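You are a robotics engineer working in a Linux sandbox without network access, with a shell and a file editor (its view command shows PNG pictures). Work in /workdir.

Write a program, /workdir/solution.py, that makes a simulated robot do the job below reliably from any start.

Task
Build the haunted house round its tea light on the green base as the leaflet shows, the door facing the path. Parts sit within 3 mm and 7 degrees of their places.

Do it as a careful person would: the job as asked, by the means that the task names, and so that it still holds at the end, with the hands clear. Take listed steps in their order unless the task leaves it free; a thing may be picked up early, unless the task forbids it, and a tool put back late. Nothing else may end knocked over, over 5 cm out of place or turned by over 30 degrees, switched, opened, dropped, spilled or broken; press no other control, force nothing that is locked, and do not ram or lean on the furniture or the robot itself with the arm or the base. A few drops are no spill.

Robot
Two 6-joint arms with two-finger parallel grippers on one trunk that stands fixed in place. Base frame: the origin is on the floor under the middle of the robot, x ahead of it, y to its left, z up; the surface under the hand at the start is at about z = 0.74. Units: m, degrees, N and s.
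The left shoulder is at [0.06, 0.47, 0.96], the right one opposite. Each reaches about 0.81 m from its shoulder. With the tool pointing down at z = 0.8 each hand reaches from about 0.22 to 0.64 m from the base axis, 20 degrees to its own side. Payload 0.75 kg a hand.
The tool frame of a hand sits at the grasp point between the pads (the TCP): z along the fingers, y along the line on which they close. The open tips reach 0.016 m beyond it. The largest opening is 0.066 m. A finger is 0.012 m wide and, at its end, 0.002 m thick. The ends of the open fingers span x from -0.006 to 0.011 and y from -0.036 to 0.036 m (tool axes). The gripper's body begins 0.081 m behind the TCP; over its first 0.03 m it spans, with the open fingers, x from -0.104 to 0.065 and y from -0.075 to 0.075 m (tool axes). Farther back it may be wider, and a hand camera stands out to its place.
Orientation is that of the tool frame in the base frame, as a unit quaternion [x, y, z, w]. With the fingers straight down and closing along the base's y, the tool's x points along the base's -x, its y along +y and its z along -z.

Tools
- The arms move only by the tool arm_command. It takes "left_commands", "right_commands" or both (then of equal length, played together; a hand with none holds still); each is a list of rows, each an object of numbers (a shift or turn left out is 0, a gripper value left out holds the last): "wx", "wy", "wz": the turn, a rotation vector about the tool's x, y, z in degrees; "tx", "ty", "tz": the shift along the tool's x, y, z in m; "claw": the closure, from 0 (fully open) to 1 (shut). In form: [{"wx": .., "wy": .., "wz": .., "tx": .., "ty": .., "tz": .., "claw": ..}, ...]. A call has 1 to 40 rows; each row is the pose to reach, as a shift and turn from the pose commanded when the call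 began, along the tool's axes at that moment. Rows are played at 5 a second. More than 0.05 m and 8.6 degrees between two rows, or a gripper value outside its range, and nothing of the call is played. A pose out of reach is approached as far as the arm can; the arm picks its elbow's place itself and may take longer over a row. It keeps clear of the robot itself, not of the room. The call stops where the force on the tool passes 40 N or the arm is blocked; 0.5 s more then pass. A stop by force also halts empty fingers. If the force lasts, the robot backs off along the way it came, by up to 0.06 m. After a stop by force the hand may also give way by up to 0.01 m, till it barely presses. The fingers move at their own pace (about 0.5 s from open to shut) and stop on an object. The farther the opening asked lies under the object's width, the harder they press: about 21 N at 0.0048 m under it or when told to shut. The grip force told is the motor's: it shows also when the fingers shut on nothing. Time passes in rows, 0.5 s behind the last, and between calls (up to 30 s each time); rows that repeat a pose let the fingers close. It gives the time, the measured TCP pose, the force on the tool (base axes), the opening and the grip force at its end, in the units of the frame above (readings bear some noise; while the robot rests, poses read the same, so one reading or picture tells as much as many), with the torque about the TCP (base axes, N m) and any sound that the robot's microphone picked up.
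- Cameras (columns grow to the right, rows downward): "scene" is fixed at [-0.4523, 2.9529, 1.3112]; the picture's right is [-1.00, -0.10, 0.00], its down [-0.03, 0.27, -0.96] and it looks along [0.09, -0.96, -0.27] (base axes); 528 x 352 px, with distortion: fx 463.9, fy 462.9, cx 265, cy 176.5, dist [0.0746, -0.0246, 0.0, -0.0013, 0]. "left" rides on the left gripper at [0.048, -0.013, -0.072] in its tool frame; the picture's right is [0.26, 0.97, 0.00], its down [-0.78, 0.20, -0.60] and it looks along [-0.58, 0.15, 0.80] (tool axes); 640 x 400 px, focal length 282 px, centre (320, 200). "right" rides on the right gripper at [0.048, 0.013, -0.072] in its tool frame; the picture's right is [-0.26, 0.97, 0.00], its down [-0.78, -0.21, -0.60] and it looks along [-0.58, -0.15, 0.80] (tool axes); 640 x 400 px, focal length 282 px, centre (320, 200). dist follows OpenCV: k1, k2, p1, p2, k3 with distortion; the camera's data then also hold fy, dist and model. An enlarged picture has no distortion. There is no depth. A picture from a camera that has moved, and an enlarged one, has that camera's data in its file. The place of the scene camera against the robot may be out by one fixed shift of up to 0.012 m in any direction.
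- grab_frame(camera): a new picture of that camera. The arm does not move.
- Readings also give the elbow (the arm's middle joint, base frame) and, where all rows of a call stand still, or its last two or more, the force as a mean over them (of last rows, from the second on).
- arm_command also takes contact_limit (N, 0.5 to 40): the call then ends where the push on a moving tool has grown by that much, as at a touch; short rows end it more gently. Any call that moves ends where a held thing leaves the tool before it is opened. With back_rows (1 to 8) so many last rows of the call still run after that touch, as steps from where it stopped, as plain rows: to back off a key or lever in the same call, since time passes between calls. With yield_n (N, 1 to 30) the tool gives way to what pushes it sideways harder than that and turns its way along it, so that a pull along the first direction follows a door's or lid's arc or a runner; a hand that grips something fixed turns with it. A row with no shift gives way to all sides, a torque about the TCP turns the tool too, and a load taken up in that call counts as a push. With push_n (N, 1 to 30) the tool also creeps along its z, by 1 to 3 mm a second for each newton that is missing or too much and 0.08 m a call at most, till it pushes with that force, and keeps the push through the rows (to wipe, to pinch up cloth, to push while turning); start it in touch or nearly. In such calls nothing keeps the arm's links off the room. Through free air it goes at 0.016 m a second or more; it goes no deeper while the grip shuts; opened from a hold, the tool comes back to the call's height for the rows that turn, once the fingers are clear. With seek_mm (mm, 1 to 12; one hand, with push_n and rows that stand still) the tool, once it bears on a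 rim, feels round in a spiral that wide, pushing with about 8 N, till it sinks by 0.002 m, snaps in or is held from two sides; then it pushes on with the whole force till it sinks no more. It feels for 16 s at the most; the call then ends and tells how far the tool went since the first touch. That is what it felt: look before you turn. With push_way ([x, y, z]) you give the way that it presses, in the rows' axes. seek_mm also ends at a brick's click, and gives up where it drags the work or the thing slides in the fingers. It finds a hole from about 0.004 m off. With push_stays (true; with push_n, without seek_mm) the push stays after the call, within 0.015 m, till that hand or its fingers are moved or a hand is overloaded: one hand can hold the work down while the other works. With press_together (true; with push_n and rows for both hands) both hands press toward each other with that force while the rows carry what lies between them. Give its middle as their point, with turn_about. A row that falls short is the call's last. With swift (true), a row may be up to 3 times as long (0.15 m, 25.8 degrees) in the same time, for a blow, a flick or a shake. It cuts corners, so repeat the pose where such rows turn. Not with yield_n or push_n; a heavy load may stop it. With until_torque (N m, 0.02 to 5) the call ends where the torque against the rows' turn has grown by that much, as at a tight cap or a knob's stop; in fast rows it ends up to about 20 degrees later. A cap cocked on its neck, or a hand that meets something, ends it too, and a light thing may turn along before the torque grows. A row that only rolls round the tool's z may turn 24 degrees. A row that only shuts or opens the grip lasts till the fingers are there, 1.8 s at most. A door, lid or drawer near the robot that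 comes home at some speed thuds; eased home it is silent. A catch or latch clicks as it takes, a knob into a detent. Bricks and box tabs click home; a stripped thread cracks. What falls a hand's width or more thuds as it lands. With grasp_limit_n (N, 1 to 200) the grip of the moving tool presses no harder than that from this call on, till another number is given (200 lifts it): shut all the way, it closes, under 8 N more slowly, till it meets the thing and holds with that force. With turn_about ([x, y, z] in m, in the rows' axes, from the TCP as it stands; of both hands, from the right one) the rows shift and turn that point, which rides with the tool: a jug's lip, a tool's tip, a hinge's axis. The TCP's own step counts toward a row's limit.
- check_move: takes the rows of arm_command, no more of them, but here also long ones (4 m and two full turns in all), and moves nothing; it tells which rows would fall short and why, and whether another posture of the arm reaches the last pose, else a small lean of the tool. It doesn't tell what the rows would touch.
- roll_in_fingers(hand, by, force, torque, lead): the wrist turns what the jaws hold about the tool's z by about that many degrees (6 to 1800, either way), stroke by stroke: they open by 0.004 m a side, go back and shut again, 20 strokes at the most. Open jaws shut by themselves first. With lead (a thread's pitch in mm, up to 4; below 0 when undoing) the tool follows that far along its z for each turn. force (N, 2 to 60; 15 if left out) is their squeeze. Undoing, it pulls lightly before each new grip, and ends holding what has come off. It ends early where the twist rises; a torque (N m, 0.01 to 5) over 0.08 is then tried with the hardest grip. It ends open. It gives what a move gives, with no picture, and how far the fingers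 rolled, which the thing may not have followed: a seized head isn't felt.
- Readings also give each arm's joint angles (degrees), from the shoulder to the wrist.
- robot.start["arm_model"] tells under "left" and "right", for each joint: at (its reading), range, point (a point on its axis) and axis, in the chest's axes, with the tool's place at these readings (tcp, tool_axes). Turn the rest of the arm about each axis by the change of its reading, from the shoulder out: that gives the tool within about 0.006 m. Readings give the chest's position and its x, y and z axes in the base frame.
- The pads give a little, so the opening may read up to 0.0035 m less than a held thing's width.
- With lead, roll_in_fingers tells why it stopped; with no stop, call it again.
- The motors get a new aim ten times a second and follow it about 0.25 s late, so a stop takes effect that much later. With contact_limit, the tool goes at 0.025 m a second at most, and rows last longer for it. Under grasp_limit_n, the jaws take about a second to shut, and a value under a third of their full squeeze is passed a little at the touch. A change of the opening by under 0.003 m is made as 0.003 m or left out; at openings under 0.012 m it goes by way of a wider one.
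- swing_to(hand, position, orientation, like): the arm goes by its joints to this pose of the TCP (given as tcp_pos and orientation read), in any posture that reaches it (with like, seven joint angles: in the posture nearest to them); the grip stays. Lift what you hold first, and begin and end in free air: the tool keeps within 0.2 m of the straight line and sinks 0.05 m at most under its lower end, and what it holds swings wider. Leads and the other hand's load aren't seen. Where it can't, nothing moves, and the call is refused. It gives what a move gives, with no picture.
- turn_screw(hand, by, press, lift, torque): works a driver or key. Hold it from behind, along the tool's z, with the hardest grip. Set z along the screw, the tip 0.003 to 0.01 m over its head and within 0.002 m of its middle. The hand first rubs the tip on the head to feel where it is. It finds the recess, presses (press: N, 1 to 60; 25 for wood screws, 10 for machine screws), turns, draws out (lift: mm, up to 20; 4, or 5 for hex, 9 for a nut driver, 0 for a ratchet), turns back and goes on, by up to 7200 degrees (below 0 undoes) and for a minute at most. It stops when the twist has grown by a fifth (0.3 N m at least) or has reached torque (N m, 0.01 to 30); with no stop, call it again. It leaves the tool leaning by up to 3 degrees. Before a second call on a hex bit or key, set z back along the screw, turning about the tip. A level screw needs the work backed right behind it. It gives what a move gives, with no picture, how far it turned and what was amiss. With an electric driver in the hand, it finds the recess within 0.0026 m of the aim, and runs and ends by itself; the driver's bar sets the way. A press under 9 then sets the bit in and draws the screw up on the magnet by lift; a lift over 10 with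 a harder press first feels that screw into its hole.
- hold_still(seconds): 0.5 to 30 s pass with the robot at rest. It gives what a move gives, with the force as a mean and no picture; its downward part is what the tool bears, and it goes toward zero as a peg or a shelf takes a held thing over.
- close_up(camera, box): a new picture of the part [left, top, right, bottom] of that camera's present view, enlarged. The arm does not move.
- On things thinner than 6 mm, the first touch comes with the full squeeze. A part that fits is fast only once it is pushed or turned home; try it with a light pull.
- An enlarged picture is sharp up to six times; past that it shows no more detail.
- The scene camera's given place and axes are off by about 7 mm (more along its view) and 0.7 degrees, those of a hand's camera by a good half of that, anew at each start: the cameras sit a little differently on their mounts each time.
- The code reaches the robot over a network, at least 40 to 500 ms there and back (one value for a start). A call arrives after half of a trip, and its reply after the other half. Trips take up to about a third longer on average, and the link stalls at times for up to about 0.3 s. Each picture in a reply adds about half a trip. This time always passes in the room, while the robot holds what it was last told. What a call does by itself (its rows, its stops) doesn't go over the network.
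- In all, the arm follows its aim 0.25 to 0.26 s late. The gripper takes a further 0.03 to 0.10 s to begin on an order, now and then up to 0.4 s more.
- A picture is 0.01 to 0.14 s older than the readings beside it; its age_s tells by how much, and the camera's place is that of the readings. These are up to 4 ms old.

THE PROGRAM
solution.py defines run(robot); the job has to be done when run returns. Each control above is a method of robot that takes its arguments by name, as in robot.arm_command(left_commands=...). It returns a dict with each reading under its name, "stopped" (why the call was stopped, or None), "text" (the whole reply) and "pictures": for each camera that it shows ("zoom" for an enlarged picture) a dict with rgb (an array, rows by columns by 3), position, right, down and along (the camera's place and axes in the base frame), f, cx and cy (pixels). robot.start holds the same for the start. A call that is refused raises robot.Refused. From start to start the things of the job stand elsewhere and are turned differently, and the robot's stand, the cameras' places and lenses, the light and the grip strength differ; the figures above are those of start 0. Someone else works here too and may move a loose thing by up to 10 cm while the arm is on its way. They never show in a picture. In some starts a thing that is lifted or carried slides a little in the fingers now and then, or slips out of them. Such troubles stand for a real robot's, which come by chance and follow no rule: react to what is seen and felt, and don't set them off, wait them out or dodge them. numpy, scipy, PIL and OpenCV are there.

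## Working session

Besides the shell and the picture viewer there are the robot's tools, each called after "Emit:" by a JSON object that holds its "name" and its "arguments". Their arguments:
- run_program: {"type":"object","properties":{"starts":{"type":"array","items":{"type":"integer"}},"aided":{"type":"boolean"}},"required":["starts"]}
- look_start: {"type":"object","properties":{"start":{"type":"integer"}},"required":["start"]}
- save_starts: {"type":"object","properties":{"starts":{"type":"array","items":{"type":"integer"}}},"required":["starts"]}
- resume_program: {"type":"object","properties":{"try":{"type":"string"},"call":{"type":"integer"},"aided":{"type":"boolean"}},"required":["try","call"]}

Start 0 reads:
time_s: 0.0
left_tcp_pos: [0.3472, 0.0705, 0.9899]
left_orientation: [0.0, 1.0, 0.005, -0.003]
left_contact_force: [0.3, 0.1, 0.3]
left_ft_torque: [-0.01, 0.02, -0.01]
left_width: 0.066
left_grip_force: 0.0
left_joint angles: [54.4, 28.3, 0.0, 63.0, -0.1, 89.5, 54.3]
left_elbow: [0.1729, 0.3118, 1.1958]
right_tcp_pos: [0.3451, -0.2371, 1.0707]
right_orientation: [0.0, 1.0, -0.003, -0.004]
right_contact_force: [0.4, 0.5, 0.7]
right_ft_torque: [-0.01, -0.02, 0.01]
right_width: 0.066
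right_grip_force: 0.1
right_joint angles: [39.3, 2.2, 0.0, 85.4, 0.0, 93.1, 39.2]
right_elbow: [0.115, -0.4249, 1.258]
chest position: [-0.0, -0.0, 0.96]
chest axes: [[1.0, -0.0002, 0.0], [0.0002, 1.0, 0.0], [0.0, 0.0, 1.0]]
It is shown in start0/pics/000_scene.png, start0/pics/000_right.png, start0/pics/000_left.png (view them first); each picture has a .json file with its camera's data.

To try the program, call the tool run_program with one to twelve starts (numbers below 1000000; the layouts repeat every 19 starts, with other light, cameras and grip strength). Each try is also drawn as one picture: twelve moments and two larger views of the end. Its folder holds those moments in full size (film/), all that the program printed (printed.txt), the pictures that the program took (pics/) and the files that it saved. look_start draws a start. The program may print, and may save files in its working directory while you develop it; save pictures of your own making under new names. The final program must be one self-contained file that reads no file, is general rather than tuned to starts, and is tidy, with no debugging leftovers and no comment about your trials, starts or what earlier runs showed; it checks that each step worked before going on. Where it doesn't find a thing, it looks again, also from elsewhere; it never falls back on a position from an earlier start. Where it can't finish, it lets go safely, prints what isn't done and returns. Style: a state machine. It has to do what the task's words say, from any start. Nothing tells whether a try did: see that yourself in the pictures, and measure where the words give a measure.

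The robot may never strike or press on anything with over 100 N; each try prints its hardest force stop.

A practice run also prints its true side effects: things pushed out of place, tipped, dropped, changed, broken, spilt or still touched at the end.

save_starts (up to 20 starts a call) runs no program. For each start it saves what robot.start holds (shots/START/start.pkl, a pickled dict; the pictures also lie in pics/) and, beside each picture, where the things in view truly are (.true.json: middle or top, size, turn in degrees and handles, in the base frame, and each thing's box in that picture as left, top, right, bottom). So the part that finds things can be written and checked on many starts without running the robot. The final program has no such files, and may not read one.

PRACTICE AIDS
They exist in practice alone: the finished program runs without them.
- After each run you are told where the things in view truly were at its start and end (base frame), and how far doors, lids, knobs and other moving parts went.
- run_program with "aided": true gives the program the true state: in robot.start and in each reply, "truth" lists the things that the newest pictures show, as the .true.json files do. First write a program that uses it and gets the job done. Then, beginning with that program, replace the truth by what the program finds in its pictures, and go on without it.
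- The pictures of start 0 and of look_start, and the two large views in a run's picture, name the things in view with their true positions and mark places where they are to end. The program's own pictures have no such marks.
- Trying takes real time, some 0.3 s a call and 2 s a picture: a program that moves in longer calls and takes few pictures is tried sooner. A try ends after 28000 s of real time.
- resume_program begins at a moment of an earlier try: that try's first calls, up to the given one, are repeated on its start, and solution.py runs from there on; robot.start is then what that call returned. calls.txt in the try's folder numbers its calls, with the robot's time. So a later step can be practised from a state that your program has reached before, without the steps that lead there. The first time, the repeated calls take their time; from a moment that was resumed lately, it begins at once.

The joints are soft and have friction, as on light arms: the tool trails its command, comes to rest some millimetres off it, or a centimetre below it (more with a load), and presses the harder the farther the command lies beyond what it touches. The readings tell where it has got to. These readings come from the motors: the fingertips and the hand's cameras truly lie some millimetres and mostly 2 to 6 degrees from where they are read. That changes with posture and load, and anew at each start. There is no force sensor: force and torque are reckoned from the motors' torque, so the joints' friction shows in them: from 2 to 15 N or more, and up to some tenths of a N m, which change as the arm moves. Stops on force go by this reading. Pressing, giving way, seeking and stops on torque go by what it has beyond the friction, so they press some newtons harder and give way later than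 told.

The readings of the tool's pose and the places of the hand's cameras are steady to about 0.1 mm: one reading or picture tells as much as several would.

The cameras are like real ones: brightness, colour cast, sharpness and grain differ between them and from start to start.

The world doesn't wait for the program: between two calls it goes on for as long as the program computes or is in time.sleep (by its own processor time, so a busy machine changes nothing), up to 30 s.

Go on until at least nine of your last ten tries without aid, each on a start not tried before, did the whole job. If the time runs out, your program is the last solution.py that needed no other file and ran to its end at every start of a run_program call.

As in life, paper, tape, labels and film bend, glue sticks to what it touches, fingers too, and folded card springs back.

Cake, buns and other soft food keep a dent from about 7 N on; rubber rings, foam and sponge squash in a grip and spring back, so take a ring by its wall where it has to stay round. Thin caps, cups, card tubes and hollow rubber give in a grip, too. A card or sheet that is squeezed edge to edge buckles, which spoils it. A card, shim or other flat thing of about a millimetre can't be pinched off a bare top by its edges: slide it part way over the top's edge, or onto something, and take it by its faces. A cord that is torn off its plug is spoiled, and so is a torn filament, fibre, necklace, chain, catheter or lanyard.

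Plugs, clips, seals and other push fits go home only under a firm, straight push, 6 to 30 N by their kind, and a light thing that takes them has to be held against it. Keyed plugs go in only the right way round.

```bash
cd /workdir; ls -laR . | head -50; for f in start0/pics/*.json; do echo $f; cat $f; echo; done; nproc; free -g; python3 -c "import sys,cv2,numpy,scipy;print(sys.version,cv2.__version__,numpy.__version__,scipy.__version__)"
```

```text
.:
total 16
drwxr-xr-x  4 agent agent 4096 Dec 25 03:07 .
drwxr-xr-x 22 root  root  4096 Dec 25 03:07 ..
drwxr-xr-x  2 agent agent 4096 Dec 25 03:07 pics
drwxr-xr-x  3 agent agent 4096 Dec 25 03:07 start0

./pics:
total 8
drwxr-xr-x 2 agent agent 4096 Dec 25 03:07 .
drwxr-xr-x 4 agent agent 4096 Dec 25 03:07 ..

./start0:
total 12
drwxr-xr-x 3 agent agent 4096 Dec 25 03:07 .
drwxr-xr-x 4 agent agent 4096 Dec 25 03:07 ..
drwxr-xr-x 2 agent agent 4096 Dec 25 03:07 pics

./start0/pics:
total 972
drwxr-xr-x 2 agent agent   4096 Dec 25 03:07 .
drwxr-xr-x 3 agent agent   4096 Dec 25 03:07 ..
-rw-r--r-- 1 agent agent    198 Jan  1  1970 000_left.json
-rw-r--r-- 1 agent agent 306194 Jan  1  1970 000_left.png
-rw-r--r-- 1 agent agent    199 Jan  1  1970 000_right.json
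-rw-r--r-- 1 agent agent 388068 Jan  1  1970 000_right.png
-rw-r--r-- 1 agent agent    276 Jan  1  1970 000_scene.json
-rw-r--r-- 1 agent agent 276390 Jan  1  1970 000_scene.png
start0/pics/000_left.json
{"position": [0.2984, 0.0567, 1.0625], "right": [-0.2554, 0.9668, 0.0118], "down": [0.7785, 0.1984, 0.5956], "along": [0.5734, 0.1611, -0.8032], "f": 281.8, "cx": 320.0, "cy": 200.0, "age_s": 0.029}
start0/pics/000_right.json
{"position": [0.2967, -0.2234, 1.1445], "right": [0.2566, 0.9664, -0.0092], "down": [0.78, -0.2014, 0.5925], "along": [0.5708, -0.1592, -0.8055], "f": 281.8, "cx": 320.0, "cy": 200.0, "age_s": 0.045}
start0/pics/000_scene.json
{"position": [-0.4523, 2.9529, 1.3112], "right": [-0.9953, -0.0971, 0.0], "down": [-0.0265, 0.2712, -0.9622], "along": [0.0934, -0.9576, -0.2724], "f": 463.9, "cx": 265.0, "cy": 176.5, "fy": 462.9, "dist": [0.0746, -0.0246, 0.0, -0.0013, 0], "model": "radial", "age_s": 0.064}
2
               total        used        free      shared  buff/cache   available
Mem:               3           0           3           0           0           3
Swap:              0           0           0
3.13.15 (main, Aug  5 2026, 12:25:43) [GCC 15.3.0] 4.12.0 2.3.5 1.16.1
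```

View /workdir/start0/pics/000_scene.png

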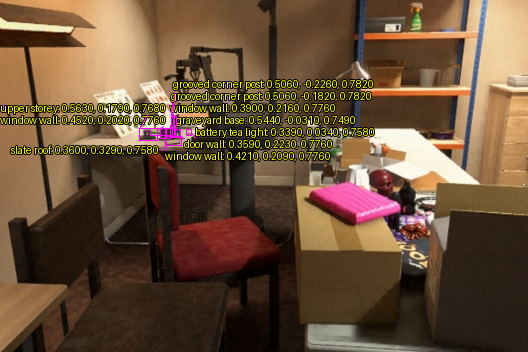

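View /workdir/start0/pics/000_right.png

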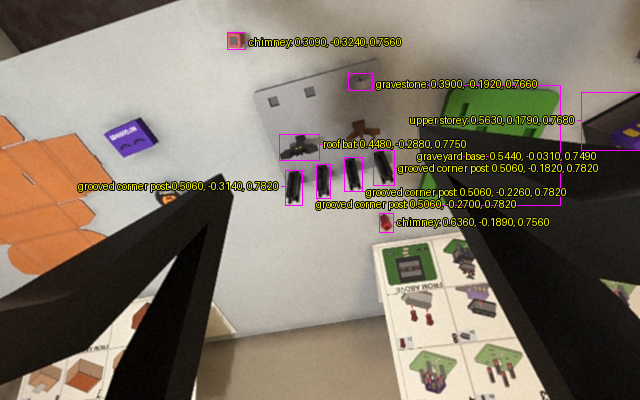

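View /workdir/start0/pics/000_left.png

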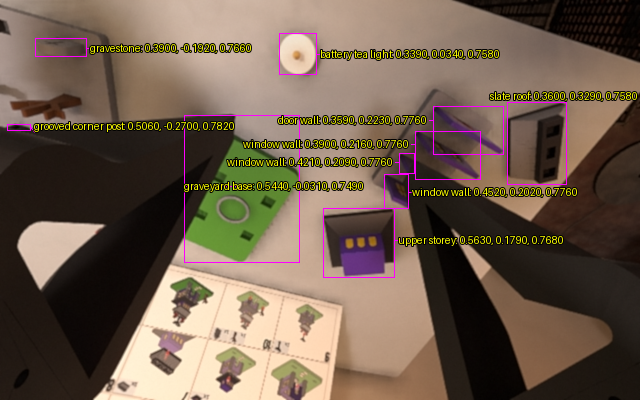

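Emit:
{"name": "save_starts", "arguments": {"starts": [0,1,2,3,4,5,6,7,8,9,10,11,12,13,14,15,16,17,18]}}

```text
shots/0: start.pkl, pics/000_scene.true.json, pics/000_right.true.json, pics/000_left.true.json
shots/1: start.pkl, pics/000_scene.true.json, pics/000_right.true.json, pics/000_left.true.json
shots/2: start.pkl, pics/000_scene.true.json, pics/000_right.true.json, pics/000_left.true.json
shots/3: start.pkl, pics/000_scene.true.json, pics/000_right.true.json, pics/000_left.true.json
shots/4: start.pkl, pics/000_scene.true.json, pics/000_right.true.json, pics/000_left.true.json
shots/5: start.pkl, pics/000_scene.true.json, pics/000_right.true.json, pics/000_left.true.json
shots/6: start.pkl, pics/000_scene.true.json, pics/000_right.true.json, pics/000_left.true.json
shots/7: start.pkl, pics/000_scene.true.json, pics/000_right.true.json, pics/000_left.true.json
shots/8: start.pkl, pics/000_scene.true.json, pics/000_right.true.json, pics/000_left.true.json
shots/9: start.pkl, pics/000_scene.true.json, pics/000_right.true.json, pics/000_left.true.json
shots/10: start.pkl, pics/000_scene.true.json, pics/000_right.true.json, pics/000_left.true.json
shots/11: start.pkl, pics/000_scene.true.json, pics/000_right.true.json, pics/000_left.true.json
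shots/12: start.pkl, pics/000_scene.true.json, pics/000_right.true.json, pics/000_left.true.json
shots/13: start.pkl, pics/000_scene.true.json, pics/000_right.true.json, pics/000_left.true.json
shots/14: start.pkl, pics/000_scene.true.json, pics/000_right.true.json, pics/000_left.true.json
shots/15: start.pkl, pics/000_scene.true.json, pics/000_right.true.json, pics/000_left.true.json
shots/16: start.pkl, pics/000_scene.true.json, pics/000_right.true.json, pics/000_left.true.json
shots/17: start.pkl, pics/000_scene.true.json, pics/000_right.true.json, pics/000_left.true.json
shots/18: start.pkl, pics/000_scene.true.json, pics/000_right.true.json, pics/000_left.true.json
```

Emit:
{"name": "look_start", "arguments": {"start": 1}}

```text
time_s: 0.0
left_tcp_pos: [0.274, 0.0952, 1.0647]
left_orientation: [0.001, 1.0, 0.005, -0.004]
left_contact_force: [-0.7, -0.4, 0.7]
left_ft_torque: [0.01, 0.0, -0.05]
left_width: 0.066
left_grip_force: 0.0
left_joint angles: [60.2, 15.1, 0.0, 69.2, 0.1, 96.5, 60.2]
left_elbow: [0.1271, 0.3519, 1.2339]
right_tcp_pos: [0.2726, -0.0977, 1.0758]
right_orientation: [-0.001, 1.0, -0.004, -0.004]
right_contact_force: [-0.2, 0.6, -0.5]
right_ft_torque: [-0.06, -0.04, 0.03]
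right_width: 0.066
right_grip_force: 0.0
right_joint angles: [60.2, 14.7, 0.0, 67.4, 0.1, 98.5, 60.1]
right_elbow: [0.1262, -0.3541, 1.235]
chest position: [-0.0001, -0.0, 0.9601]
chest axes: [[1.0, -0.0002, 0.0], [0.0002, 1.0, 0.0], [0.0, 0.0, 1.0]]
pictures: runs/002_start1/pics/000_scene.png, runs/002_start1/pics/000_right.png, runs/002_start1/pics/000_left.png
```

```bash
cd /workdir; ls -R shots/0 runs; for f in shots/0/pics/*.true.json; do echo $f; cat $f; echo; done; python3 -c "
import pickle
d=pickle.load(open('shots/0/start.pkl','rb'))
for k,v in d.items():
    if k=='pictures':
        for c,p in v.items(): print(c,{a:(b if a!='rgb' else b.shape) for a,b in p.items()})
    else: print(k,repr(v))
"
```

```text
runs:
002_start1

runs/002_start1:
pics

runs/002_start1/pics:
000_left.json
000_left.png
000_right.json
000_right.png
000_scene.json
000_scene.png

shots/0:
pics
start.pkl

shots/0/pics:
000_left.json
000_left.png
000_left.true.json
000_right.json
000_right.png
000_right.true.json
000_scene.json
000_scene.png
000_scene.true.json
shots/0/pics/000_left.true.json
{"time_s": 0.0, "things": [{"name": "graveyard base", "centre": [0.544, -0.031, 0.749], "size": [0.19, 0.15, 0.018], "yaw": -17.0, "tilt": 0, "foot_top_z": [0.74, 0.758], "box": [184, 115, 299, 262]}, {"name": "battery tea light", "centre": [0.339, 0.034, 0.758], "size": [0.037, 0.037, 0.036], "yaw": -8.0, "tilt": 0, "foot_top_z": [0.74, 0.776], "box": [279, 33, 316, 74]}, {"name": "window wall", "centre": [0.452, 0.202, 0.776], "size": [0.063, 0.005, 0.064], "yaw": -103.0, "tilt": 0, "foot_top_z": [0.744, 0.808], "box": [384, 174, 408, 208]}, {"name": "window wall", "centre": [0.421, 0.209, 0.776], "size": [0.063, 0.005, 0.064], "yaw": -103.0, "tilt": 0, "foot_top_z": [0.744, 0.808], "box": [399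, 153, 414, 173]}, {"name": "window wall", "centre": [0.39, 0.216, 0.776], "size": [0.063, 0.005, 0.064], "yaw": -103.0, "tilt": 0, "foot_top_z": [0.744, 0.808], "box": [415, 131, 480, 179]}, {"name": "door wall", "centre": [0.359, 0.223, 0.776], "size": [0.063, 0.005, 0.064], "yaw": -103.0, "tilt": 0, "foot_top_z": [0.744, 0.808], "box": [433, 106, 503, 154]}, {"name": "grooved corner post", "centre": [0.506, -0.182, 0.782], "size": [0.016, 0.016, 0.076], "yaw": -90.0, "tilt": 0, "foot_top_z": [0.744, 0.82]}, {"name": "grooved corner post", "centre": [0.506, -0.226, 0.782], "size": [0.016, 0.016, 0.076], "yaw": -90.0, "tilt": 0, "foot_top_z": [0.744, 0.82]}, {"name": "grooved corner post", "centre": [0.506, -0.27, 0.782], "size": [0.016, 0.016, 0.076], "yaw": -90.0, "tilt": 0, "foot_top_z": [0.744, 0.82], "box": [7, 124, 30, 130]}, {"name": "grooved corner post", "centre": [0.506, -0.314, 0.782], "size": [0.016, 0.016, 0.076], "yaw": -90.0, "tilt": 0, "foot_top_z": [0.744, 0.82]}, {"name": "upper storey", "centre": [0.563, 0.179, 0.768], "size": [0.1, 0.1, 0.056], "yaw": -67.0, "tilt": 0, "foot_top_z": [0.74, 0.796], "box": [323, 208, 394, 277]}, {"name": "slate roof", "centre": [0.36, 0.329, 0.758], "size": [0.078, 0.056, 0.036], "yaw": -146.0, "tilt": 0, "foot_top_z": [0.74, 0.776], "box": [507, 102, 566, 184]}, {"name": "chimney", "centre": [0.636, -0.189, 0.756], "size": [0.015, 0.015, 0.032], "yaw": -147.0, "tilt": 0, "foot_top_z": [0.74, 0.772]}, {"name": "chimney", "centre": [0.309, -0.324, 0.756], "size": [0.015, 0.015, 0.032], "yaw": 71.0, "tilt": 0, "foot_top_z": [0.74, 0.772]}, {"name": "roof bat", "centre": [0.448, -0.288, 0.775], "size": [0.052, 0.008, 0.062], "yaw": -90.0, "tilt": 0, "foot_top_z": [0.744, 0.806]}, {"name": "gravestone", "centre": [0.39, -0.192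, 0.766], "size": [0.026, 0.008, 0.044], "yaw": -90.0, "tilt": 0, "foot_top_z": [0.744, 0.788], "box": [35, 38, 86, 56]}]}
shots/0/pics/000_right.true.json
{"time_s": 0.0, "things": [{"name": "graveyard base", "centre": [0.544, -0.031, 0.749], "size": [0.19, 0.15, 0.018], "yaw": -17.0, "tilt": 0, "foot_top_z": [0.74, 0.758], "box": [417, 85, 560, 205]}, {"name": "battery tea light", "centre": [0.339, 0.034, 0.758], "size": [0.037, 0.037, 0.036], "yaw": -8.0, "tilt": 0, "foot_top_z": [0.74, 0.776]}, {"name": "window wall", "centre": [0.452, 0.202, 0.776], "size": [0.063, 0.005, 0.064], "yaw": -103.0, "tilt": 0, "foot_top_z": [0.744, 0.808]}, {"name": "window wall", "centre": [0.421, 0.209, 0.776], "size": [0.063, 0.005, 0.064], "yaw": -103.0, "tilt": 0, "foot_top_z": [0.744, 0.808]}, {"name": "window wall", "centre": [0.39, 0.216, 0.776], "size": [0.063, 0.005, 0.064], "yaw": -103.0, "tilt": 0, "foot_top_z": [0.744, 0.808]}, {"name": "door wall", "centre": [0.359, 0.223, 0.776], "size": [0.063, 0.005, 0.064], "yaw": -103.0, "tilt": 0, "foot_top_z": [0.744, 0.808]}, {"name": "grooved corner post", "centre": [0.506, -0.182, 0.782], "size": [0.016, 0.016, 0.076], "yaw": -90.0, "tilt": 0, "foot_top_z": [0.744, 0.82], "box": [373, 150, 394, 185]}, {"name": "grooved corner post", "centre": [0.506, -0.226, 0.782], "size": [0.016, 0.016, 0.076], "yaw": -90.0, "tilt": 0, "foot_top_z": [0.744, 0.82], "box": [344, 157, 362, 191]}, {"name": "grooved corner post", "centre": [0.506, -0.27, 0.782], "size": [0.016, 0.016, 0.076], "yaw": -90.0, "tilt": 0, "foot_top_z": [0.744, 0.82], "box": [316, 164, 330, 198]}, {"name": "grooved corner post", "centre": [0.506, -0.314, 0.782], "size": [0.016, 0.016, 0.076], "yaw": -90.0, "tilt": 0, "foot_top_z": [0.744, 0.82], "box": [285, 170, 302, 205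]}, {"name": "upper storey", "centre": [0.563, 0.179, 0.768], "size": [0.1, 0.1, 0.056], "yaw": -67.0, "tilt": 0, "foot_top_z": [0.74, 0.796], "box": [581, 92, 640, 150]}, {"name": "slate roof", "centre": [0.36, 0.329, 0.758], "size": [0.078, 0.056, 0.036], "yaw": -146.0, "tilt": 0, "foot_top_z": [0.74, 0.776]}, {"name": "chimney", "centre": [0.636, -0.189, 0.756], "size": [0.015, 0.015, 0.032], "yaw": -147.0, "tilt": 0, "foot_top_z": [0.74, 0.772], "box": [379, 213, 393, 232]}, {"name": "chimney", "centre": [0.309, -0.324, 0.756], "size": [0.015, 0.015, 0.032], "yaw": 71.0, "tilt": 0, "foot_top_z": [0.74, 0.772], "box": [227, 32, 245, 49]}, {"name": "roof bat", "centre": [0.448, -0.288, 0.775], "size": [0.052, 0.008, 0.062], "yaw": -90.0, "tilt": 0, "foot_top_z": [0.744, 0.806], "box": [279, 134, 319, 160]}, {"name": "gravestone", "centre": [0.39, -0.192, 0.766], "size": [0.026, 0.008, 0.044], "yaw": -90.0, "tilt": 0, "foot_top_z": [0.744, 0.788], "box": [348, 73, 372, 90]}]}
shots/0/pics/000_scene.true.json
{"time_s": 0.0, "things": [{"name": "graveyard base", "centre": [0.544, -0.031, 0.749], "size": [0.19, 0.15, 0.018], "yaw": -17.0, "tilt": 0, "foot_top_z": [0.74, 0.758], "box": [150, 128, 172, 135]}, {"name": "battery tea light", "centre": [0.339, 0.034, 0.758], "size": [0.037, 0.037, 0.036], "yaw": -8.0, "tilt": 0, "foot_top_z": [0.74, 0.776], "box": [186, 129, 191, 135]}, {"name": "window wall", "centre": [0.452, 0.202, 0.776], "size": [0.063, 0.005, 0.064], "yaw": -103.0, "tilt": 0, "foot_top_z": [0.744, 0.808], "box": [160, 128, 166, 138]}, {"name": "window wall", "centre": [0.421, 0.209, 0.776], "size": [0.063, 0.005, 0.064], "yaw": -103.0, "tilt": 0, "foot_top_z": [0.744, 0.808], "box": [165, 128, 170, 138]}, {"name": "window wall", "centre": [0.39, 0.216, 0.776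], "size": [0.063, 0.005, 0.064], "yaw": -103.0, "tilt": 0, "foot_top_z": [0.744, 0.808], "box": [170, 128, 175, 137]}, {"name": "door wall", "centre": [0.359, 0.223, 0.776], "size": [0.063, 0.005, 0.064], "yaw": -103.0, "tilt": 0, "foot_top_z": [0.744, 0.808], "box": [174, 129, 180, 137]}, {"name": "grooved corner post", "centre": [0.506, -0.182, 0.782], "size": [0.016, 0.016, 0.076], "yaw": -90.0, "tilt": 0, "foot_top_z": [0.744, 0.82], "box": [171, 116, 174, 127]}, {"name": "grooved corner post", "centre": [0.506, -0.226, 0.782], "size": [0.016, 0.016, 0.076], "yaw": -90.0, "tilt": 0, "foot_top_z": [0.744, 0.82], "box": [173, 116, 176, 125]}, {"name": "grooved corner post", "centre": [0.506, -0.27, 0.782], "size": [0.016, 0.016, 0.076], "yaw": -90.0, "tilt": 0, "foot_top_z": [0.744, 0.82]}, {"name": "grooved corner post", "centre": [0.506, -0.314, 0.782], "size": [0.016, 0.016, 0.076], "yaw": -90.0, "tilt": 0, "foot_top_z": [0.744, 0.82]}, {"name": "upper storey", "centre": [0.563, 0.179, 0.768], "size": [0.1, 0.1, 0.056], "yaw": -67.0, "tilt": 0, "foot_top_z": [0.74, 0.796], "box": [139, 128, 157, 140]}, {"name": "slate roof", "centre": [0.36, 0.329, 0.758], "size": [0.078, 0.056, 0.036], "yaw": -146.0, "tilt": 0, "foot_top_z": [0.74, 0.776], "box": [165, 136, 181, 145]}, {"name": "chimney", "centre": [0.636, -0.189, 0.756], "size": [0.015, 0.015, 0.032], "yaw": -147.0, "tilt": 0, "foot_top_z": [0.74, 0.772]}, {"name": "chimney", "centre": [0.309, -0.324, 0.756], "size": [0.015, 0.015, 0.032], "yaw": 71.0, "tilt": 0, "foot_top_z": [0.74, 0.772]}, {"name": "roof bat", "centre": [0.448, -0.288, 0.775], "size": [0.052, 0.008, 0.062], "yaw": -90.0, "tilt": 0, "foot_top_z": [0.744, 0.806]}, {"name": "gravestone", "centre": [0.39, -0.192, 0.766], "size": [0.026, 0.008, 0.044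], "yaw": -90.0, "tilt": 0, "foot_top_z": [0.744, 0.788]}]}
stopped None
text 'time_s: 0.0\nleft_tcp_pos: [0.3472, 0.0705, 0.9899]\nleft_orientation: [0.0, 1.0, 0.005, -0.003]\nleft_contact_force: [0.3, 0.1, 0.3]\nleft_ft_torque: [-0.01, 0.02, -0.01]\nleft_width: 0.066\nleft_grip_force: 0.0\nleft_joint angles: [54.4, 28.3, 0.0, 63.0, -0.1, 89.5, 54.3]\nleft_elbow: [0.1729, 0.3118, 1.1958]\nright_tcp_pos: [0.3451, -0.2371, 1.0707]\nright_orientation: [0.0, 1.0, -0.003, -0.004]\nright_contact_force: [0.4, 0.5, 0.7]\nright_ft_torque: [-0.01, -0.02, 0.01]\nright_width: 0.066\nright_grip_force: 0.1\nright_joint angles: [39.3, 2.2, 0.0, 85.4, 0.0, 93.1, 39.2]\nright_elbow: [0.115, -0.4249, 1.258]\nchest position: [-0.0, -0.0, 0.96]\nchest axes: [[1.0, -0.0002, 0.0], [0.0002, 1.0, 0.0], [0.0, 0.0, 1.0]]'
time_s 0.0
left_tcp_pos [0.3472, 0.0705, 0.9899]
left_orientation [0.0, 1.0, 0.005, -0.003]
left_contact_force [0.3, 0.1, 0.3]
left_ft_torque [-0.01, 0.02, -0.01]
left_width 0.066
left_grip_force 0.0
left_joint angles [54.4, 28.3, 0.0, 63.0, -0.1, 89.5, 54.3]
left_elbow [0.1729, 0.3118, 1.1958]
right_tcp_pos [0.3451, -0.2371, 1.0707]
right_orientation [0.0, 1.0, -0.003, -0.004]
right_contact_force [0.4, 0.5, 0.7]
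right_ft_torque [-0.01, -0.02, 0.01]
right_width 0.066
right_grip_force 0.1
right_joint angles [39.3, 2.2, 0.0, 85.4, 0.0, 93.1, 39.2]
right_elbow [0.115, -0.4249, 1.258]
chest position [-0.0, -0.0, 0.96]
chest axes [[1.0, -0.0002, 0.0], [0.0002, 1.0, 0.0], [0.0, 0.0, 1.0]]
scene {'position': array([-0.4523,  2.9529,  1.3112]), 'right': array([-0.9953, -0.0971,  0.    ]), 'down': array([-0.0265,  0.2712, -0.9622]), 'along': array([ 0.0934, -0.9576, -0.2724]), 'f': 463.9, 'cx': 265.0, 'cy': 176.5, 'fy': 462.9, 'dist': array([ 0.0746, -0.0246,  0.    , -0.0013,  0.    ]), 'model': 'radial', 'age_s': 0.064, 'rgb': (352, 528, 3)}
right {'position': array([ 0.2967, -0.2234,  1.1445]), 'right': array([ 0.2566,  0.9664, -0.0092]), 'down': array([ 0.78  , -0.2014,  0.5925]), 'along': array([ 0.5708, -0.1592, -0.8055]), 'f': 281.8, 'cx': 320.0, 'cy': 200.0, 'age_s': 0.045, 'rgb': (400, 640, 3)}
left {'position': array([0.2984, 0.0567, 1.0625]), 'right': array([-0.2554,  0.9668,  0.0118]), 'down': array([0.7785, 0.1984, 0.5956]), 'along': array([ 0.5734,  0.1611, -0.8032]), 'f': 281.8, 'cx': 320.0, 'cy': 200.0, 'age_s': 0.029, 'rgb': (400, 640, 3)}
arm_model {'left': {'at': [54.36, 28.25, 0.01, 62.95, -0.11, 89.49, 54.31], 'range': [[-175.0, 175.0], [-104.0, 70.0], [0.0, 0.0], [2.0, 178.0], [-175.0, 175.0], [-105.0, 126.0], [-175.0, 175.0]], 'point': [[0.06, 0.47, -0.048], [0.06, 0.47, 0.0], [0.06, 0.47, 0.0], [0.1733, 0.312, 0.2361], [0.2898, 0.1495, 0.2319], [0.3481, 0.0682, 0.2298], [0.3475, 0.0694, 0.125]], 'axis': [[0.0, 0.0, -1.0], [0.8127, 0.5827, 0.0], [0.0, 0.0, 0.0], [0.8127, 0.5827, 0.0], [-0.5826, 0.8125, 0.0211], [0.8127, 0.5826, 0.0019], [0.0055, -0.011, 0.9999]], 'slides': [False, False, False, False, False, False, False], 'tcp': [0.3471, 0.0704, 0.03], 'tool_axes':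 [[-1.0, 0.0001, 0.0047], [0.0001, 0.9999, 0.011], [-0.0047, 0.011, -0.9999]]}, 'right': {'at': [39.3, 2.15, 0.0, 85.37, -0.02, 93.13, 39.24], 'range': [[-175.0, 175.0], [-104.0, 70.0], [0.0, 0.0], [2.0, 178.0], [-175.0, 175.0], [-105.0, 126.0], [-175.0, 175.0]], 'point': [[0.06, -0.47, -0.0481], [0.06, -0.47, 0.0], [0.06, -0.47, 0.0], [0.1148, -0.4252, 0.2975], [0.2694, -0.2986, 0.3062], [0.3467, -0.2353, 0.3105], [0.3458, -0.2361, 0.2058]], 'axis': [[0.0, 0.0, 1.0], [-0.6334, 0.7739, 0.0], [0.0, 0.0, 0.0], [-0.6334, 0.7739, 0.0], [0.7731, 0.6328, 0.0433], [-0.6333, 0.7739, -0.0004], [-0.0085, -0.0074, -0.9999]], 'slides': [False, False, False, False, False, False, False], 'tcp': [0.3451, -0.2368, 0.1108], 'tool_axes': [[-1.0, -0.0002, 0.0077], [-0.0002, 1.0, -0.0074], [-0.0077, -0.0074, -0.9999]]}}
```

View /workdir/runs/002_start1/pics/000_left.png

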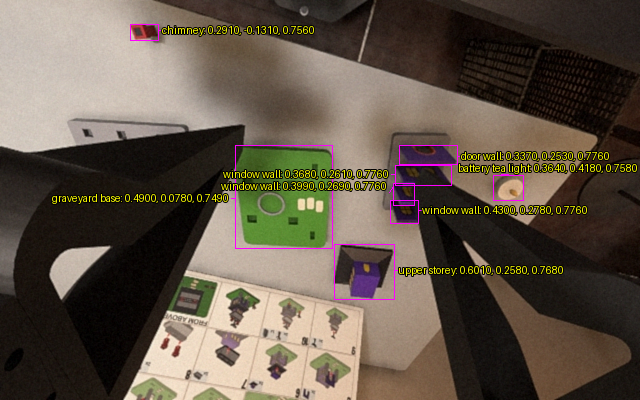

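View /workdir/runs/002_start1/pics/000_right.png

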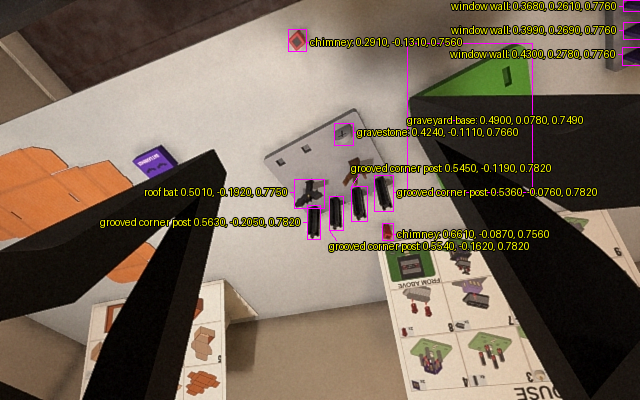

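```bash
cd /workdir; python3 -c "
import json,glob
for s in range(19):
    th={}
    allt=[]
    for c in ['left','right','scene']:
        t=json.load(open(f'shots/{s}/pics/000_{c}.true.json'))['things']
        for x in t:
            k=(x['name'],tuple(x['centre']))
            th[k]=x
    print('start',s)
    print('   '+' | '.join(f\"{x['name'][:9]} {x['centre'][0]:.3f},{x['centre'][1]:.3f} {x['yaw']:.0f}\" for x in th.values()), set(x['foot_top_z'][0] for x in th.values()))
"
python3 -c "
from PIL import Image
for g in range(0,19,5):
    ss=list(range(g,min(g+5,19)))
    im=Image.new('RGB',(1280,400*len(ss)))
    for i,s in enumerate(ss):
        im.paste(Image.open(f'/workdir/shots/{s}/pics/000_right.png'),(0,400*i))
        im.paste(Image.open(f'/workdir/shots/{s}/pics/000_left.png'),(640,400*i))
    im.save(f'/workdir/pics/ov{g}.png')
"
```

```text
start 0
   graveyard 0.544,-0.031 -17 | battery t 0.339,0.034 -8 | window wa 0.452,0.202 -103 | window wa 0.421,0.209 -103 | window wa 0.390,0.216 -103 | door wall 0.359,0.223 -103 | grooved c 0.506,-0.182 -90 | grooved c 0.506,-0.226 -90 | grooved c 0.506,-0.270 -90 | grooved c 0.506,-0.314 -90 | upper sto 0.563,0.179 -67 | slate roo 0.360,0.329 -146 | chimney 0.636,-0.189 -147 | chimney 0.309,-0.324 71 | roof bat 0.448,-0.288 -90 | graveston 0.390,-0.192 -90 {0.74, 0.744}
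start 1
   graveyard 0.490,0.078 -167 | battery t 0.364,0.418 179 | window wa 0.430,0.278 -75 | window wa 0.399,0.269 -75 | window wa 0.368,0.261 -75 | door wall 0.337,0.253 -75 | grooved c 0.536,-0.076 -78 | grooved c 0.545,-0.119 -78 | grooved c 0.554,-0.162 -78 | grooved c 0.563,-0.205 -78 | upper sto 0.601,0.258 -171 | slate roo 0.469,0.378 20 | chimney 0.291,-0.131 -160 | chimney 0.661,-0.087 -118 | roof bat 0.501,-0.192 -78 | graveston 0.424,-0.111 -78 {0.74, 0.744}
start 2
   graveyard 0.463,0.103 -68 | battery t 0.262,0.412 38 | window wa 0.320,0.282 -90 | window wa 0.288,0.282 -90 | window wa 0.256,0.282 -90 | grooved c 0.565,-0.070 -99 | grooved c 0.559,-0.113 -99 | grooved c 0.552,-0.157 -99 | grooved c 0.546,-0.200 -99 | upper sto 0.505,0.329 -10 | slate roo 0.381,0.406 154 | chimney 0.471,-0.292 77 | chimney 0.281,0.158 59 | roof bat 0.492,-0.166 -99 | graveston 0.449,-0.063 -99 | dead tree 0.505,-0.081 -99 {0.74, 0.744}
start 3
   graveyard 0.329,0.126 114 | battery t 0.372,0.426 29 | window wa 0.385,0.330 -75 | window wa 0.354,0.322 -75 | window wa 0.323,0.314 -75 | door wall 0.292,0.305 -75 | grooved c 0.502,-0.065 -95 | grooved c 0.499,-0.109 -95 | grooved c 0.495,-0.153 -95 | grooved c 0.492,-0.196 -95 | upper sto 0.535,0.275 171 | slate roo 0.582,0.422 -11 | chimney 0.286,-0.175 -170 | roof bat 0.436,-0.166 -95 | graveston 0.386,-0.067 -95 | dead tree 0.443,-0.081 -95 {0.74, 0.744}
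start 4
   graveyard 0.530,0.162 -5 | battery t 0.345,0.138 -157 | window wa 0.494,0.328 -98 | window wa 0.462,0.333 -98 | window wa 0.430,0.338 -98 | door wall 0.399,0.343 -98 | grooved c 0.479,-0.036 -65 | grooved c 0.498,-0.076 -65 | grooved c 0.517,-0.116 -65 | grooved c 0.535,-0.156 -65 | upper sto 0.641,0.451 108 | slate roo 0.333,0.444 9 | chimney 0.401,-0.219 102 | roof bat 0.472,-0.157 -65 | graveston 0.379,-0.095 -65 | dead tree 0.435,-0.079 -65 {0.74, 0.744, 0.738}
start 5
   graveyard 0.406,-0.031 -6 | battery t 0.672,0.310 13 | window wa 0.456,0.173 -93 | window wa 0.424,0.175 -93 | window wa 0.392,0.176 -93 | door wall 0.360,0.178 -93 | grooved c 0.484,-0.175 -76 | grooved c 0.495,-0.218 -76 | grooved c 0.505,-0.261 -76 | grooved c 0.516,-0.303 -76 | upper sto 0.586,0.188 -36 | slate roo 0.359,0.316 -51 | chimney 0.642,-0.278 -92 | roof bat 0.454,-0.292 -76 | graveston 0.374,-0.214 -76 | dead tree 0.433,-0.209 -76 {0.74, 0.744}
start 6
   graveyard 0.397,0.055 106 | battery t 0.288,0.225 -159 | window wa 0.486,0.264 -92 | window wa 0.454,0.265 -92 | window wa 0.422,0.266 -92 | door wall 0.390,0.267 -92 | grooved c 0.436,-0.150 -99 | grooved c 0.430,-0.193 -99 | grooved c 0.423,-0.237 -99 | grooved c 0.416,-0.280 -99 | upper sto 0.637,0.224 -113 | slate roo 0.508,0.394 171 | chimney 0.513,-0.368 -125 | roof bat 0.363,-0.246 -99 | graveston 0.320,-0.143 -99 | dead tree 0.376,-0.161 -99 {0.74, 0.744}
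start 7
   graveyard 0.386,0.136 -92 | battery t 0.312,0.451 -95 | window wa 0.408,0.360 -87 | window wa 0.376,0.358 -87 | window wa 0.344,0.356 -87 | door wall 0.312,0.355 -87 | grooved c 0.548,-0.037 -107 | grooved c 0.535,-0.079 -107 | grooved c 0.522,-0.121 -107 | grooved c 0.510,-0.163 -107 | upper sto 0.526,0.332 -113 | slate roo 0.435,0.452 177 | chimney 0.246,-0.152 3 | chimney 0.417,-0.253 -9 | roof bat 0.462,-0.122 -107 | graveston 0.433,-0.014 -107 {0.74, 0.744}
start 8
   graveyard 0.403,0.122 -169 | battery t 0.348,0.376 -141 | window wa 0.368,0.275 -96 | window wa 0.337,0.279 -96 | window wa 0.305,0.283 -96 | door wall 0.273,0.286 -96 | grooved c 0.453,-0.042 -82 | grooved c 0.459,-0.086 -82 | grooved c 0.466,-0.129 -82 | grooved c 0.472,-0.173 -82 | upper sto 0.496,0.297 -158 | slate roo 0.539,0.428 101 | chimney 0.247,-0.264 -70 | roof bat 0.411,-0.156 -82 | graveston 0.340,-0.070 -82 | dead tree 0.399,-0.071 -82 {0.74, 0.744}
start 9
   graveyard 0.306,0.062 -9 | window wa 0.393,0.256 -73 | window wa 0.362,0.247 -73 | window wa 0.332,0.238 -73 | door wall 0.301,0.228 -73 | grooved c 0.348,-0.129 -74 | grooved c 0.360,-0.171 -74 | grooved c 0.372,-0.213 -74 | grooved c 0.384,-0.256 -74 | upper sto 0.536,0.280 -168 | slate roo 0.476,0.389 2 | chimney 0.445,0.025 -144 | roof bat 0.322,-0.247 -74 | dead tree 0.298,-0.165 -74 | post hold 0.310,-0.208 -74 | wall hold 0.347,0.242 -73 {0.74, 0.744}
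start 10
   graveyard 0.485,0.119 -170 | battery t 0.394,0.399 -132 | window wa 0.394,0.303 -82 | window wa 0.363,0.298 -82 | door wall 0.331,0.294 -82 | grooved c 0.607,-0.041 -75 | grooved c 0.618,-0.083 -75 | grooved c 0.630,-0.126 -75 | grooved c 0.641,-0.168 -75 | upper sto 0.578,0.301 -119 | slate roo 0.659,0.436 -40 | chimney 0.412,-0.049 -84 | chimney 0.428,-0.276 39 | roof bat 0.578,-0.158 -75 | graveston 0.498,-0.081 -75 | dead tree 0.556,-0.075 -75 {0.74, 0.744}
start 11
   graveyard 0.377,0.040 -90 | battery t 0.449,0.398 -94 | window wa 0.312,0.236 -119 | window wa 0.284,0.251 -119 | window wa 0.256,0.267 -119 | door wall 0.228,0.282 -119 | grooved c 0.337,-0.113 -98 | grooved c 0.331,-0.157 -98 | grooved c 0.325,-0.200 -98 | grooved c 0.319,-0.244 -98 | upper sto 0.480,0.237 166 | slate roo 0.291,0.390 -139 | chimney 0.393,-0.124 -15 | chimney 0.385,-0.301 -76 | roof bat 0.265,-0.210 -98 | dead tree 0.277,-0.126 -98 {0.74, 0.744}
start 12
   graveyard 0.456,-0.005 2 | window wa 0.408,0.213 -89 | window wa 0.376,0.212 -89 | window wa 0.344,0.212 -89 | door wall 0.312,0.211 -89 | grooved c 0.414,-0.208 -90 | grooved c 0.415,-0.252 -90 | grooved c 0.415,-0.296 -90 | grooved c 0.415,-0.340 -90 | upper sto 0.503,0.160 97 | slate roo 0.557,0.312 43 | roof bat 0.357,-0.315 -90 | graveston 0.299,-0.220 -90 | dead tree 0.357,-0.229 -90 | wall hold 0.360,0.212 -89 | post hold 0.357,-0.275 -90 {0.74, 0.744}
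start 13
   graveyard 0.395,0.171 -17 | battery t 0.347,0.525 -79 | window wa 0.365,0.395 -64 | window wa 0.337,0.381 -64 | window wa 0.308,0.367 -64 | door wall 0.279,0.352 -64 | grooved c 0.495,-0.011 -94 | grooved c 0.492,-0.055 -94 | grooved c 0.489,-0.099 -94 | grooved c 0.486,-0.143 -94 | upper sto 0.505,0.361 -80 | slate roo 0.476,0.507 69 | chimney 0.550,-0.176 -33 | chimney 0.305,-0.108 155 | roof bat 0.430,-0.113 -94 | graveston 0.378,-0.015 -94 {0.74, 0.744}
start 14
   graveyard 0.537,-0.011 -177 | battery t 0.281,0.370 -71 | window wa 0.476,0.257 -80 | window wa 0.444,0.251 -80 | window wa 0.413,0.246 -80 | door wall 0.381,0.240 -80 | grooved c 0.380,-0.093 -99 | grooved c 0.373,-0.136 -99 | grooved c 0.366,-0.179 -99 | grooved c 0.359,-0.223 -99 | upper sto 0.573,0.193 82 | slate roo 0.374,0.098 3 | chimney 0.361,0.012 -113 | chimney 0.398,-0.001 1 | roof bat 0.306,-0.188 -99 | graveston 0.264,-0.085 -99 {0.74, 0.744}
start 15
   graveyard 0.392,0.081 -175 | battery t 0.359,0.414 -58 | window wa 0.397,0.275 -78 | window wa 0.366,0.269 -78 | window wa 0.335,0.262 -78 | door wall 0.303,0.256 -78 | grooved c 0.380,-0.086 -86 | grooved c 0.383,-0.130 -86 | grooved c 0.387,-0.174 -86 | grooved c 0.390,-0.218 -86 | upper sto 0.574,0.215 14 | slate roo 0.562,0.366 69 | chimney 0.469,-0.090 2 | chimney 0.324,-0.351 -10 | roof bat 0.330,-0.197 -86 | dead tree 0.324,-0.111 -86 {0.74, 0.744}
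start 16
   graveyard 0.472,0.153 104 | battery t 0.379,0.493 -127 | window wa 0.389,0.335 -86 | window wa 0.357,0.333 -86 | window wa 0.325,0.331 -86 | door wall 0.293,0.328 -86 | grooved c 0.481,-0.002 -83 | grooved c 0.486,-0.046 -83 | grooved c 0.492,-0.089 -83 | grooved c 0.498,-0.133 -83 | upper sto 0.630,0.402 143 | slate roo 0.473,0.330 -92 | chimney 0.375,-0.217 37 | chimney 0.607,0.000 -93 | roof bat 0.437,-0.114 -83 | graveston 0.367,-0.028 -83 {0.74, 0.744}
start 17
   graveyard 0.568,-0.012 -180 | battery t 0.356,-0.036 93 | window wa 0.425,0.215 -112 | window wa 0.396,0.226 -112 | window wa 0.366,0.238 -112 | door wall 0.336,0.250 -112 | grooved c 0.500,-0.182 -102 | grooved c 0.491,-0.225 -102 | grooved c 0.482,-0.268 -102 | grooved c 0.473,-0.311 -102 | upper sto 0.604,0.176 40 | slate roo 0.537,0.322 -62 | chimney 0.572,-0.328 176 | chimney 0.700,-0.266 -27 | roof bat 0.422,-0.274 -102 | graveston 0.384,-0.169 -102 {0.74, 0.744}
start 18
   graveyard 0.384,0.027 -87 | battery t 0.226,0.386 -132 | window wa 0.375,0.280 -71 | window wa 0.345,0.270 -71 | window wa 0.315,0.260 -71 | door wall 0.284,0.250 -71 | grooved c 0.402,-0.151 -103 | grooved c 0.392,-0.193 -103 | grooved c 0.382,-0.236 -103 | grooved c 0.371,-0.279 -103 | upper sto 0.539,0.335 40 | slate roo 0.398,0.403 54 | chimney 0.513,-0.016 -176 | roof bat 0.321,-0.240 -103 | graveston 0.287,-0.134 -103 | dead tree 0.341,-0.157 -103 {0.74, 0.744}
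```

View /workdir/pics/ov0.png

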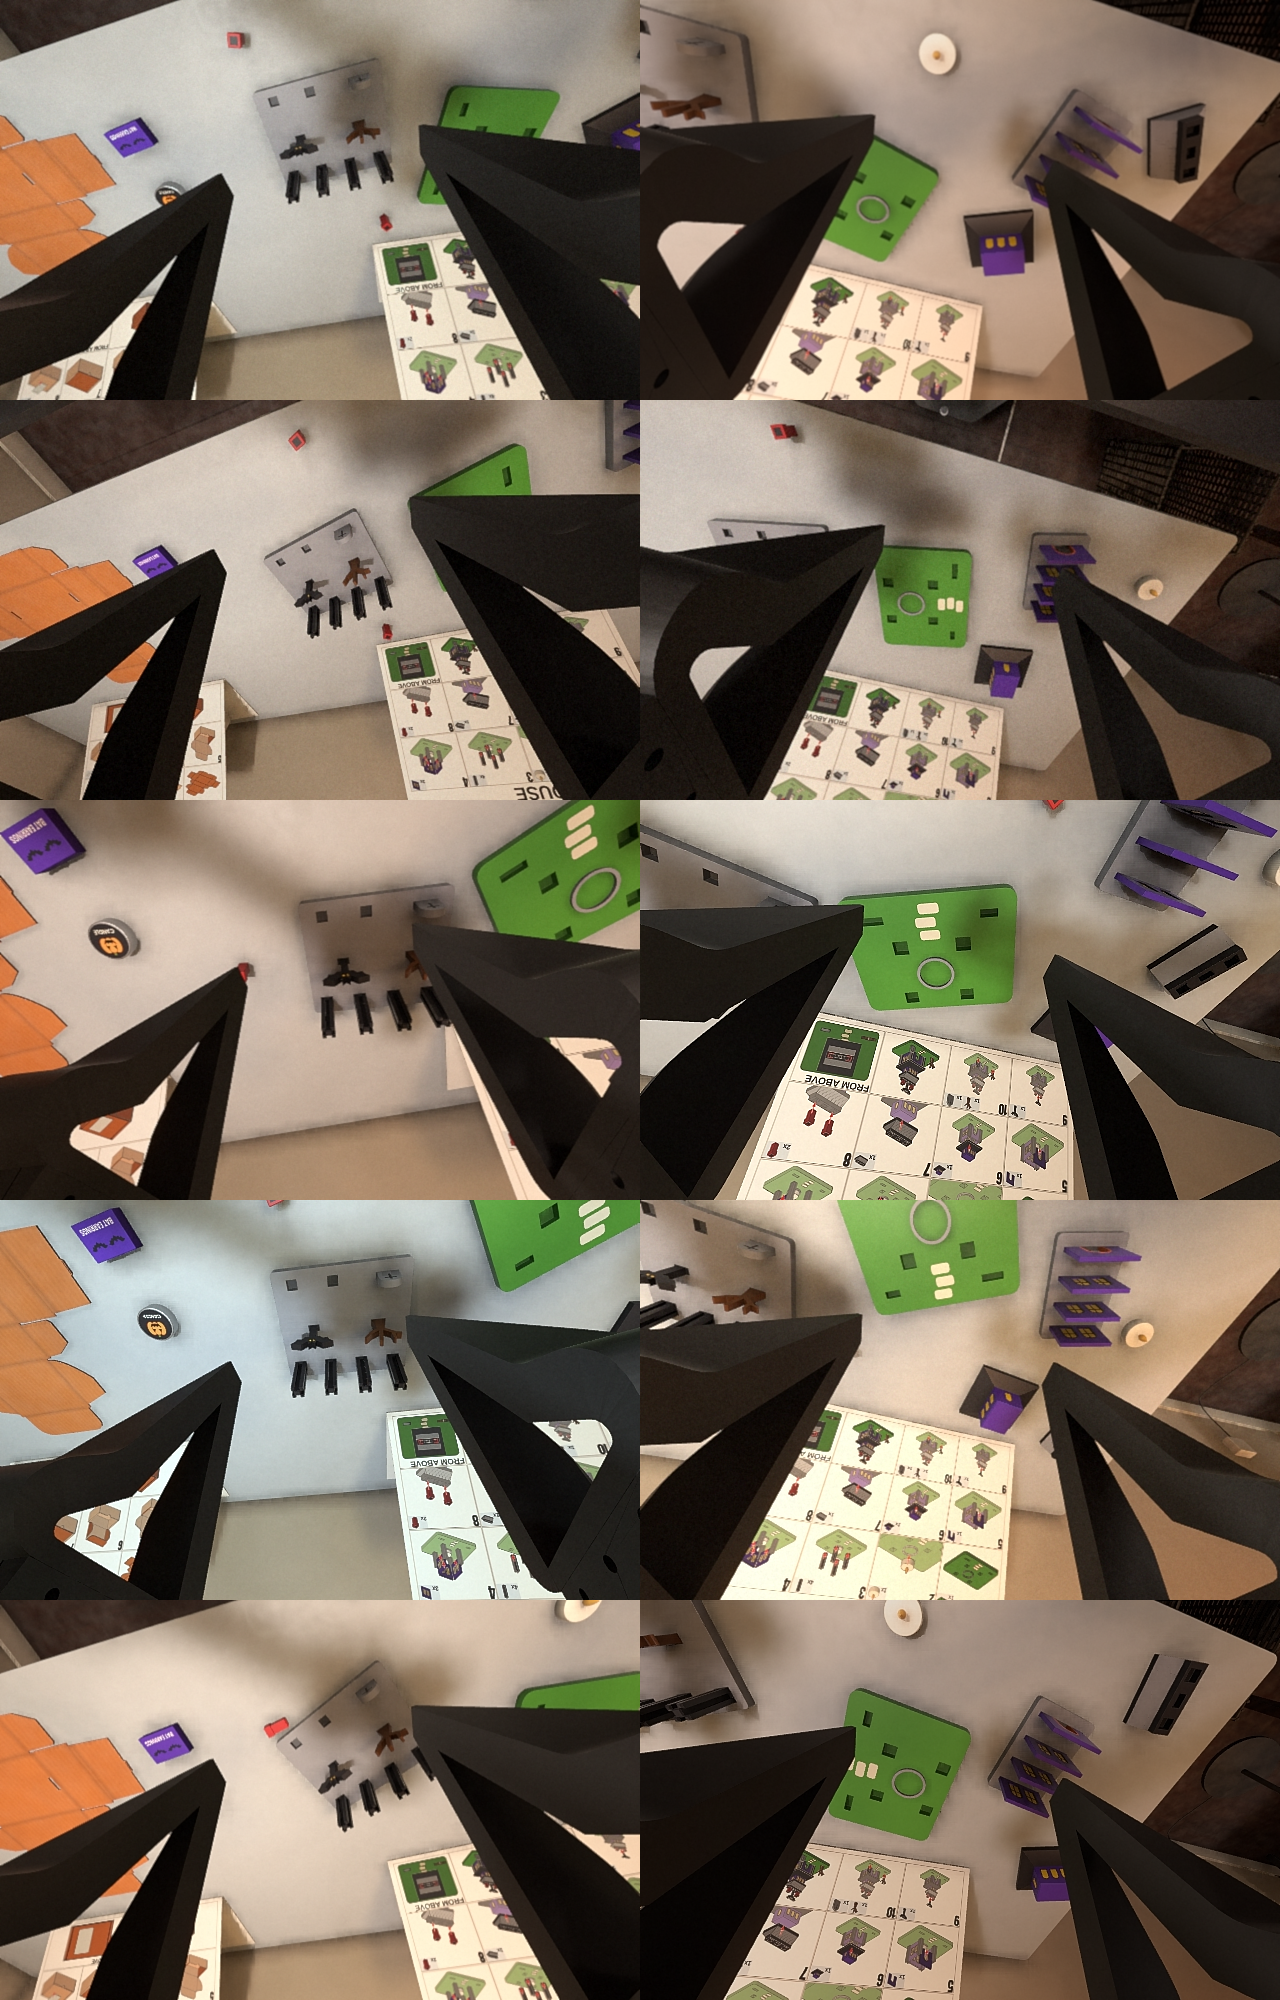

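```bash
mkdir -p /workdir/dev; cd /workdir; cat > solution.py <<'EOF'
import numpy as np, pickle
from scipy.spatial.transform import Rotation as Rot

def pose(r,h):
    return np.array(r[h+'_tcp_pos']), Rot.from_quat(r[h+'_orientation']).as_matrix()
DOWN=np.diag([-1.,1,-1])
class Arm:
    def __init__(s,robot,h):
        s.robot=robot;s.h=h;s.r=robot.start
        s.p,s.R=pose(s.r,h); s.R=DOWN.copy()
    def go(s,p,R,claw=None,**kw):
        p=np.array(p,float)
        d=s.R.T@(p-s.p); w=Rot.from_matrix(s.R.T@R).as_rotvec(degrees=True)
        n=int(max(1,np.ceil(np.linalg.norm(d)/0.04),np.ceil(np.linalg.norm(w)/8)))
        rows=[]
        for i in range(1,n+1):
            a=i/n
            row=dict(tx=d[0]*a,ty=d[1]*a,tz=d[2]*a,wx=w[0]*a,wy=w[1]*a,wz=w[2]*a)
            if claw is not None: row['claw']=claw
            rows.append(row)
        rows+= [rows[-1]]*2
        s.r=s.robot.arm_command(**{s.h+'_commands':rows},**kw)
        s.p,s.R=p,R
        q,Q=pose(s.r,s.h)
        print('go',p,'err',np.round((q-p)*1000,1),np.round(Rot.from_matrix(Q@R.T).as_rotvec(degrees=True),2),s.r['stopped'],list(s.r['pictures']))
        return s.r
def run(robot):
    L=Arm(robot,'left')
    R=Rot.from_euler('y',-25,degrees=True).as_matrix()@DOWN
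    R=Rot.from_euler('z',-15,degrees=True).as_matrix()@R
    r=L.go([0.55,0.07,0.95],R)
    print(r['text'])
    print({k:v for k,v in r.items() if k not in('pictures','text')})
    r=robot.grab_frame(camera='left')
    print(r['text'])
    r=robot.close_up(camera='left',box=[160,0,480,200])
    print(r['text'])
    print({k:{a:b for a,b in v.items() if a!='rgb'} for k,v in r['pictures'].items()}, [v['rgb'].shape for v in r['pictures'].values()])
    R=Rot.from_euler('y',-5,degrees=True).as_matrix()@DOWN
    R=Rot.from_euler('z',-15,degrees=True).as_matrix()@R
    r=L.go([0.55,0.07,0.95],R)
    r=robot.grab_frame(camera='left')
    R=Rot.from_euler('y',-50,degrees=True).as_matrix()@DOWN
    R=Rot.from_euler('z',-15,degrees=True).as_matrix()@R
    r=L.go([0.58,0.03,0.98],R)
    r=robot.grab_frame(camera='left')
    r=robot.close_up(camera='scene',box=[80,70,260,190])
EOF
```

```text
(no output)
```

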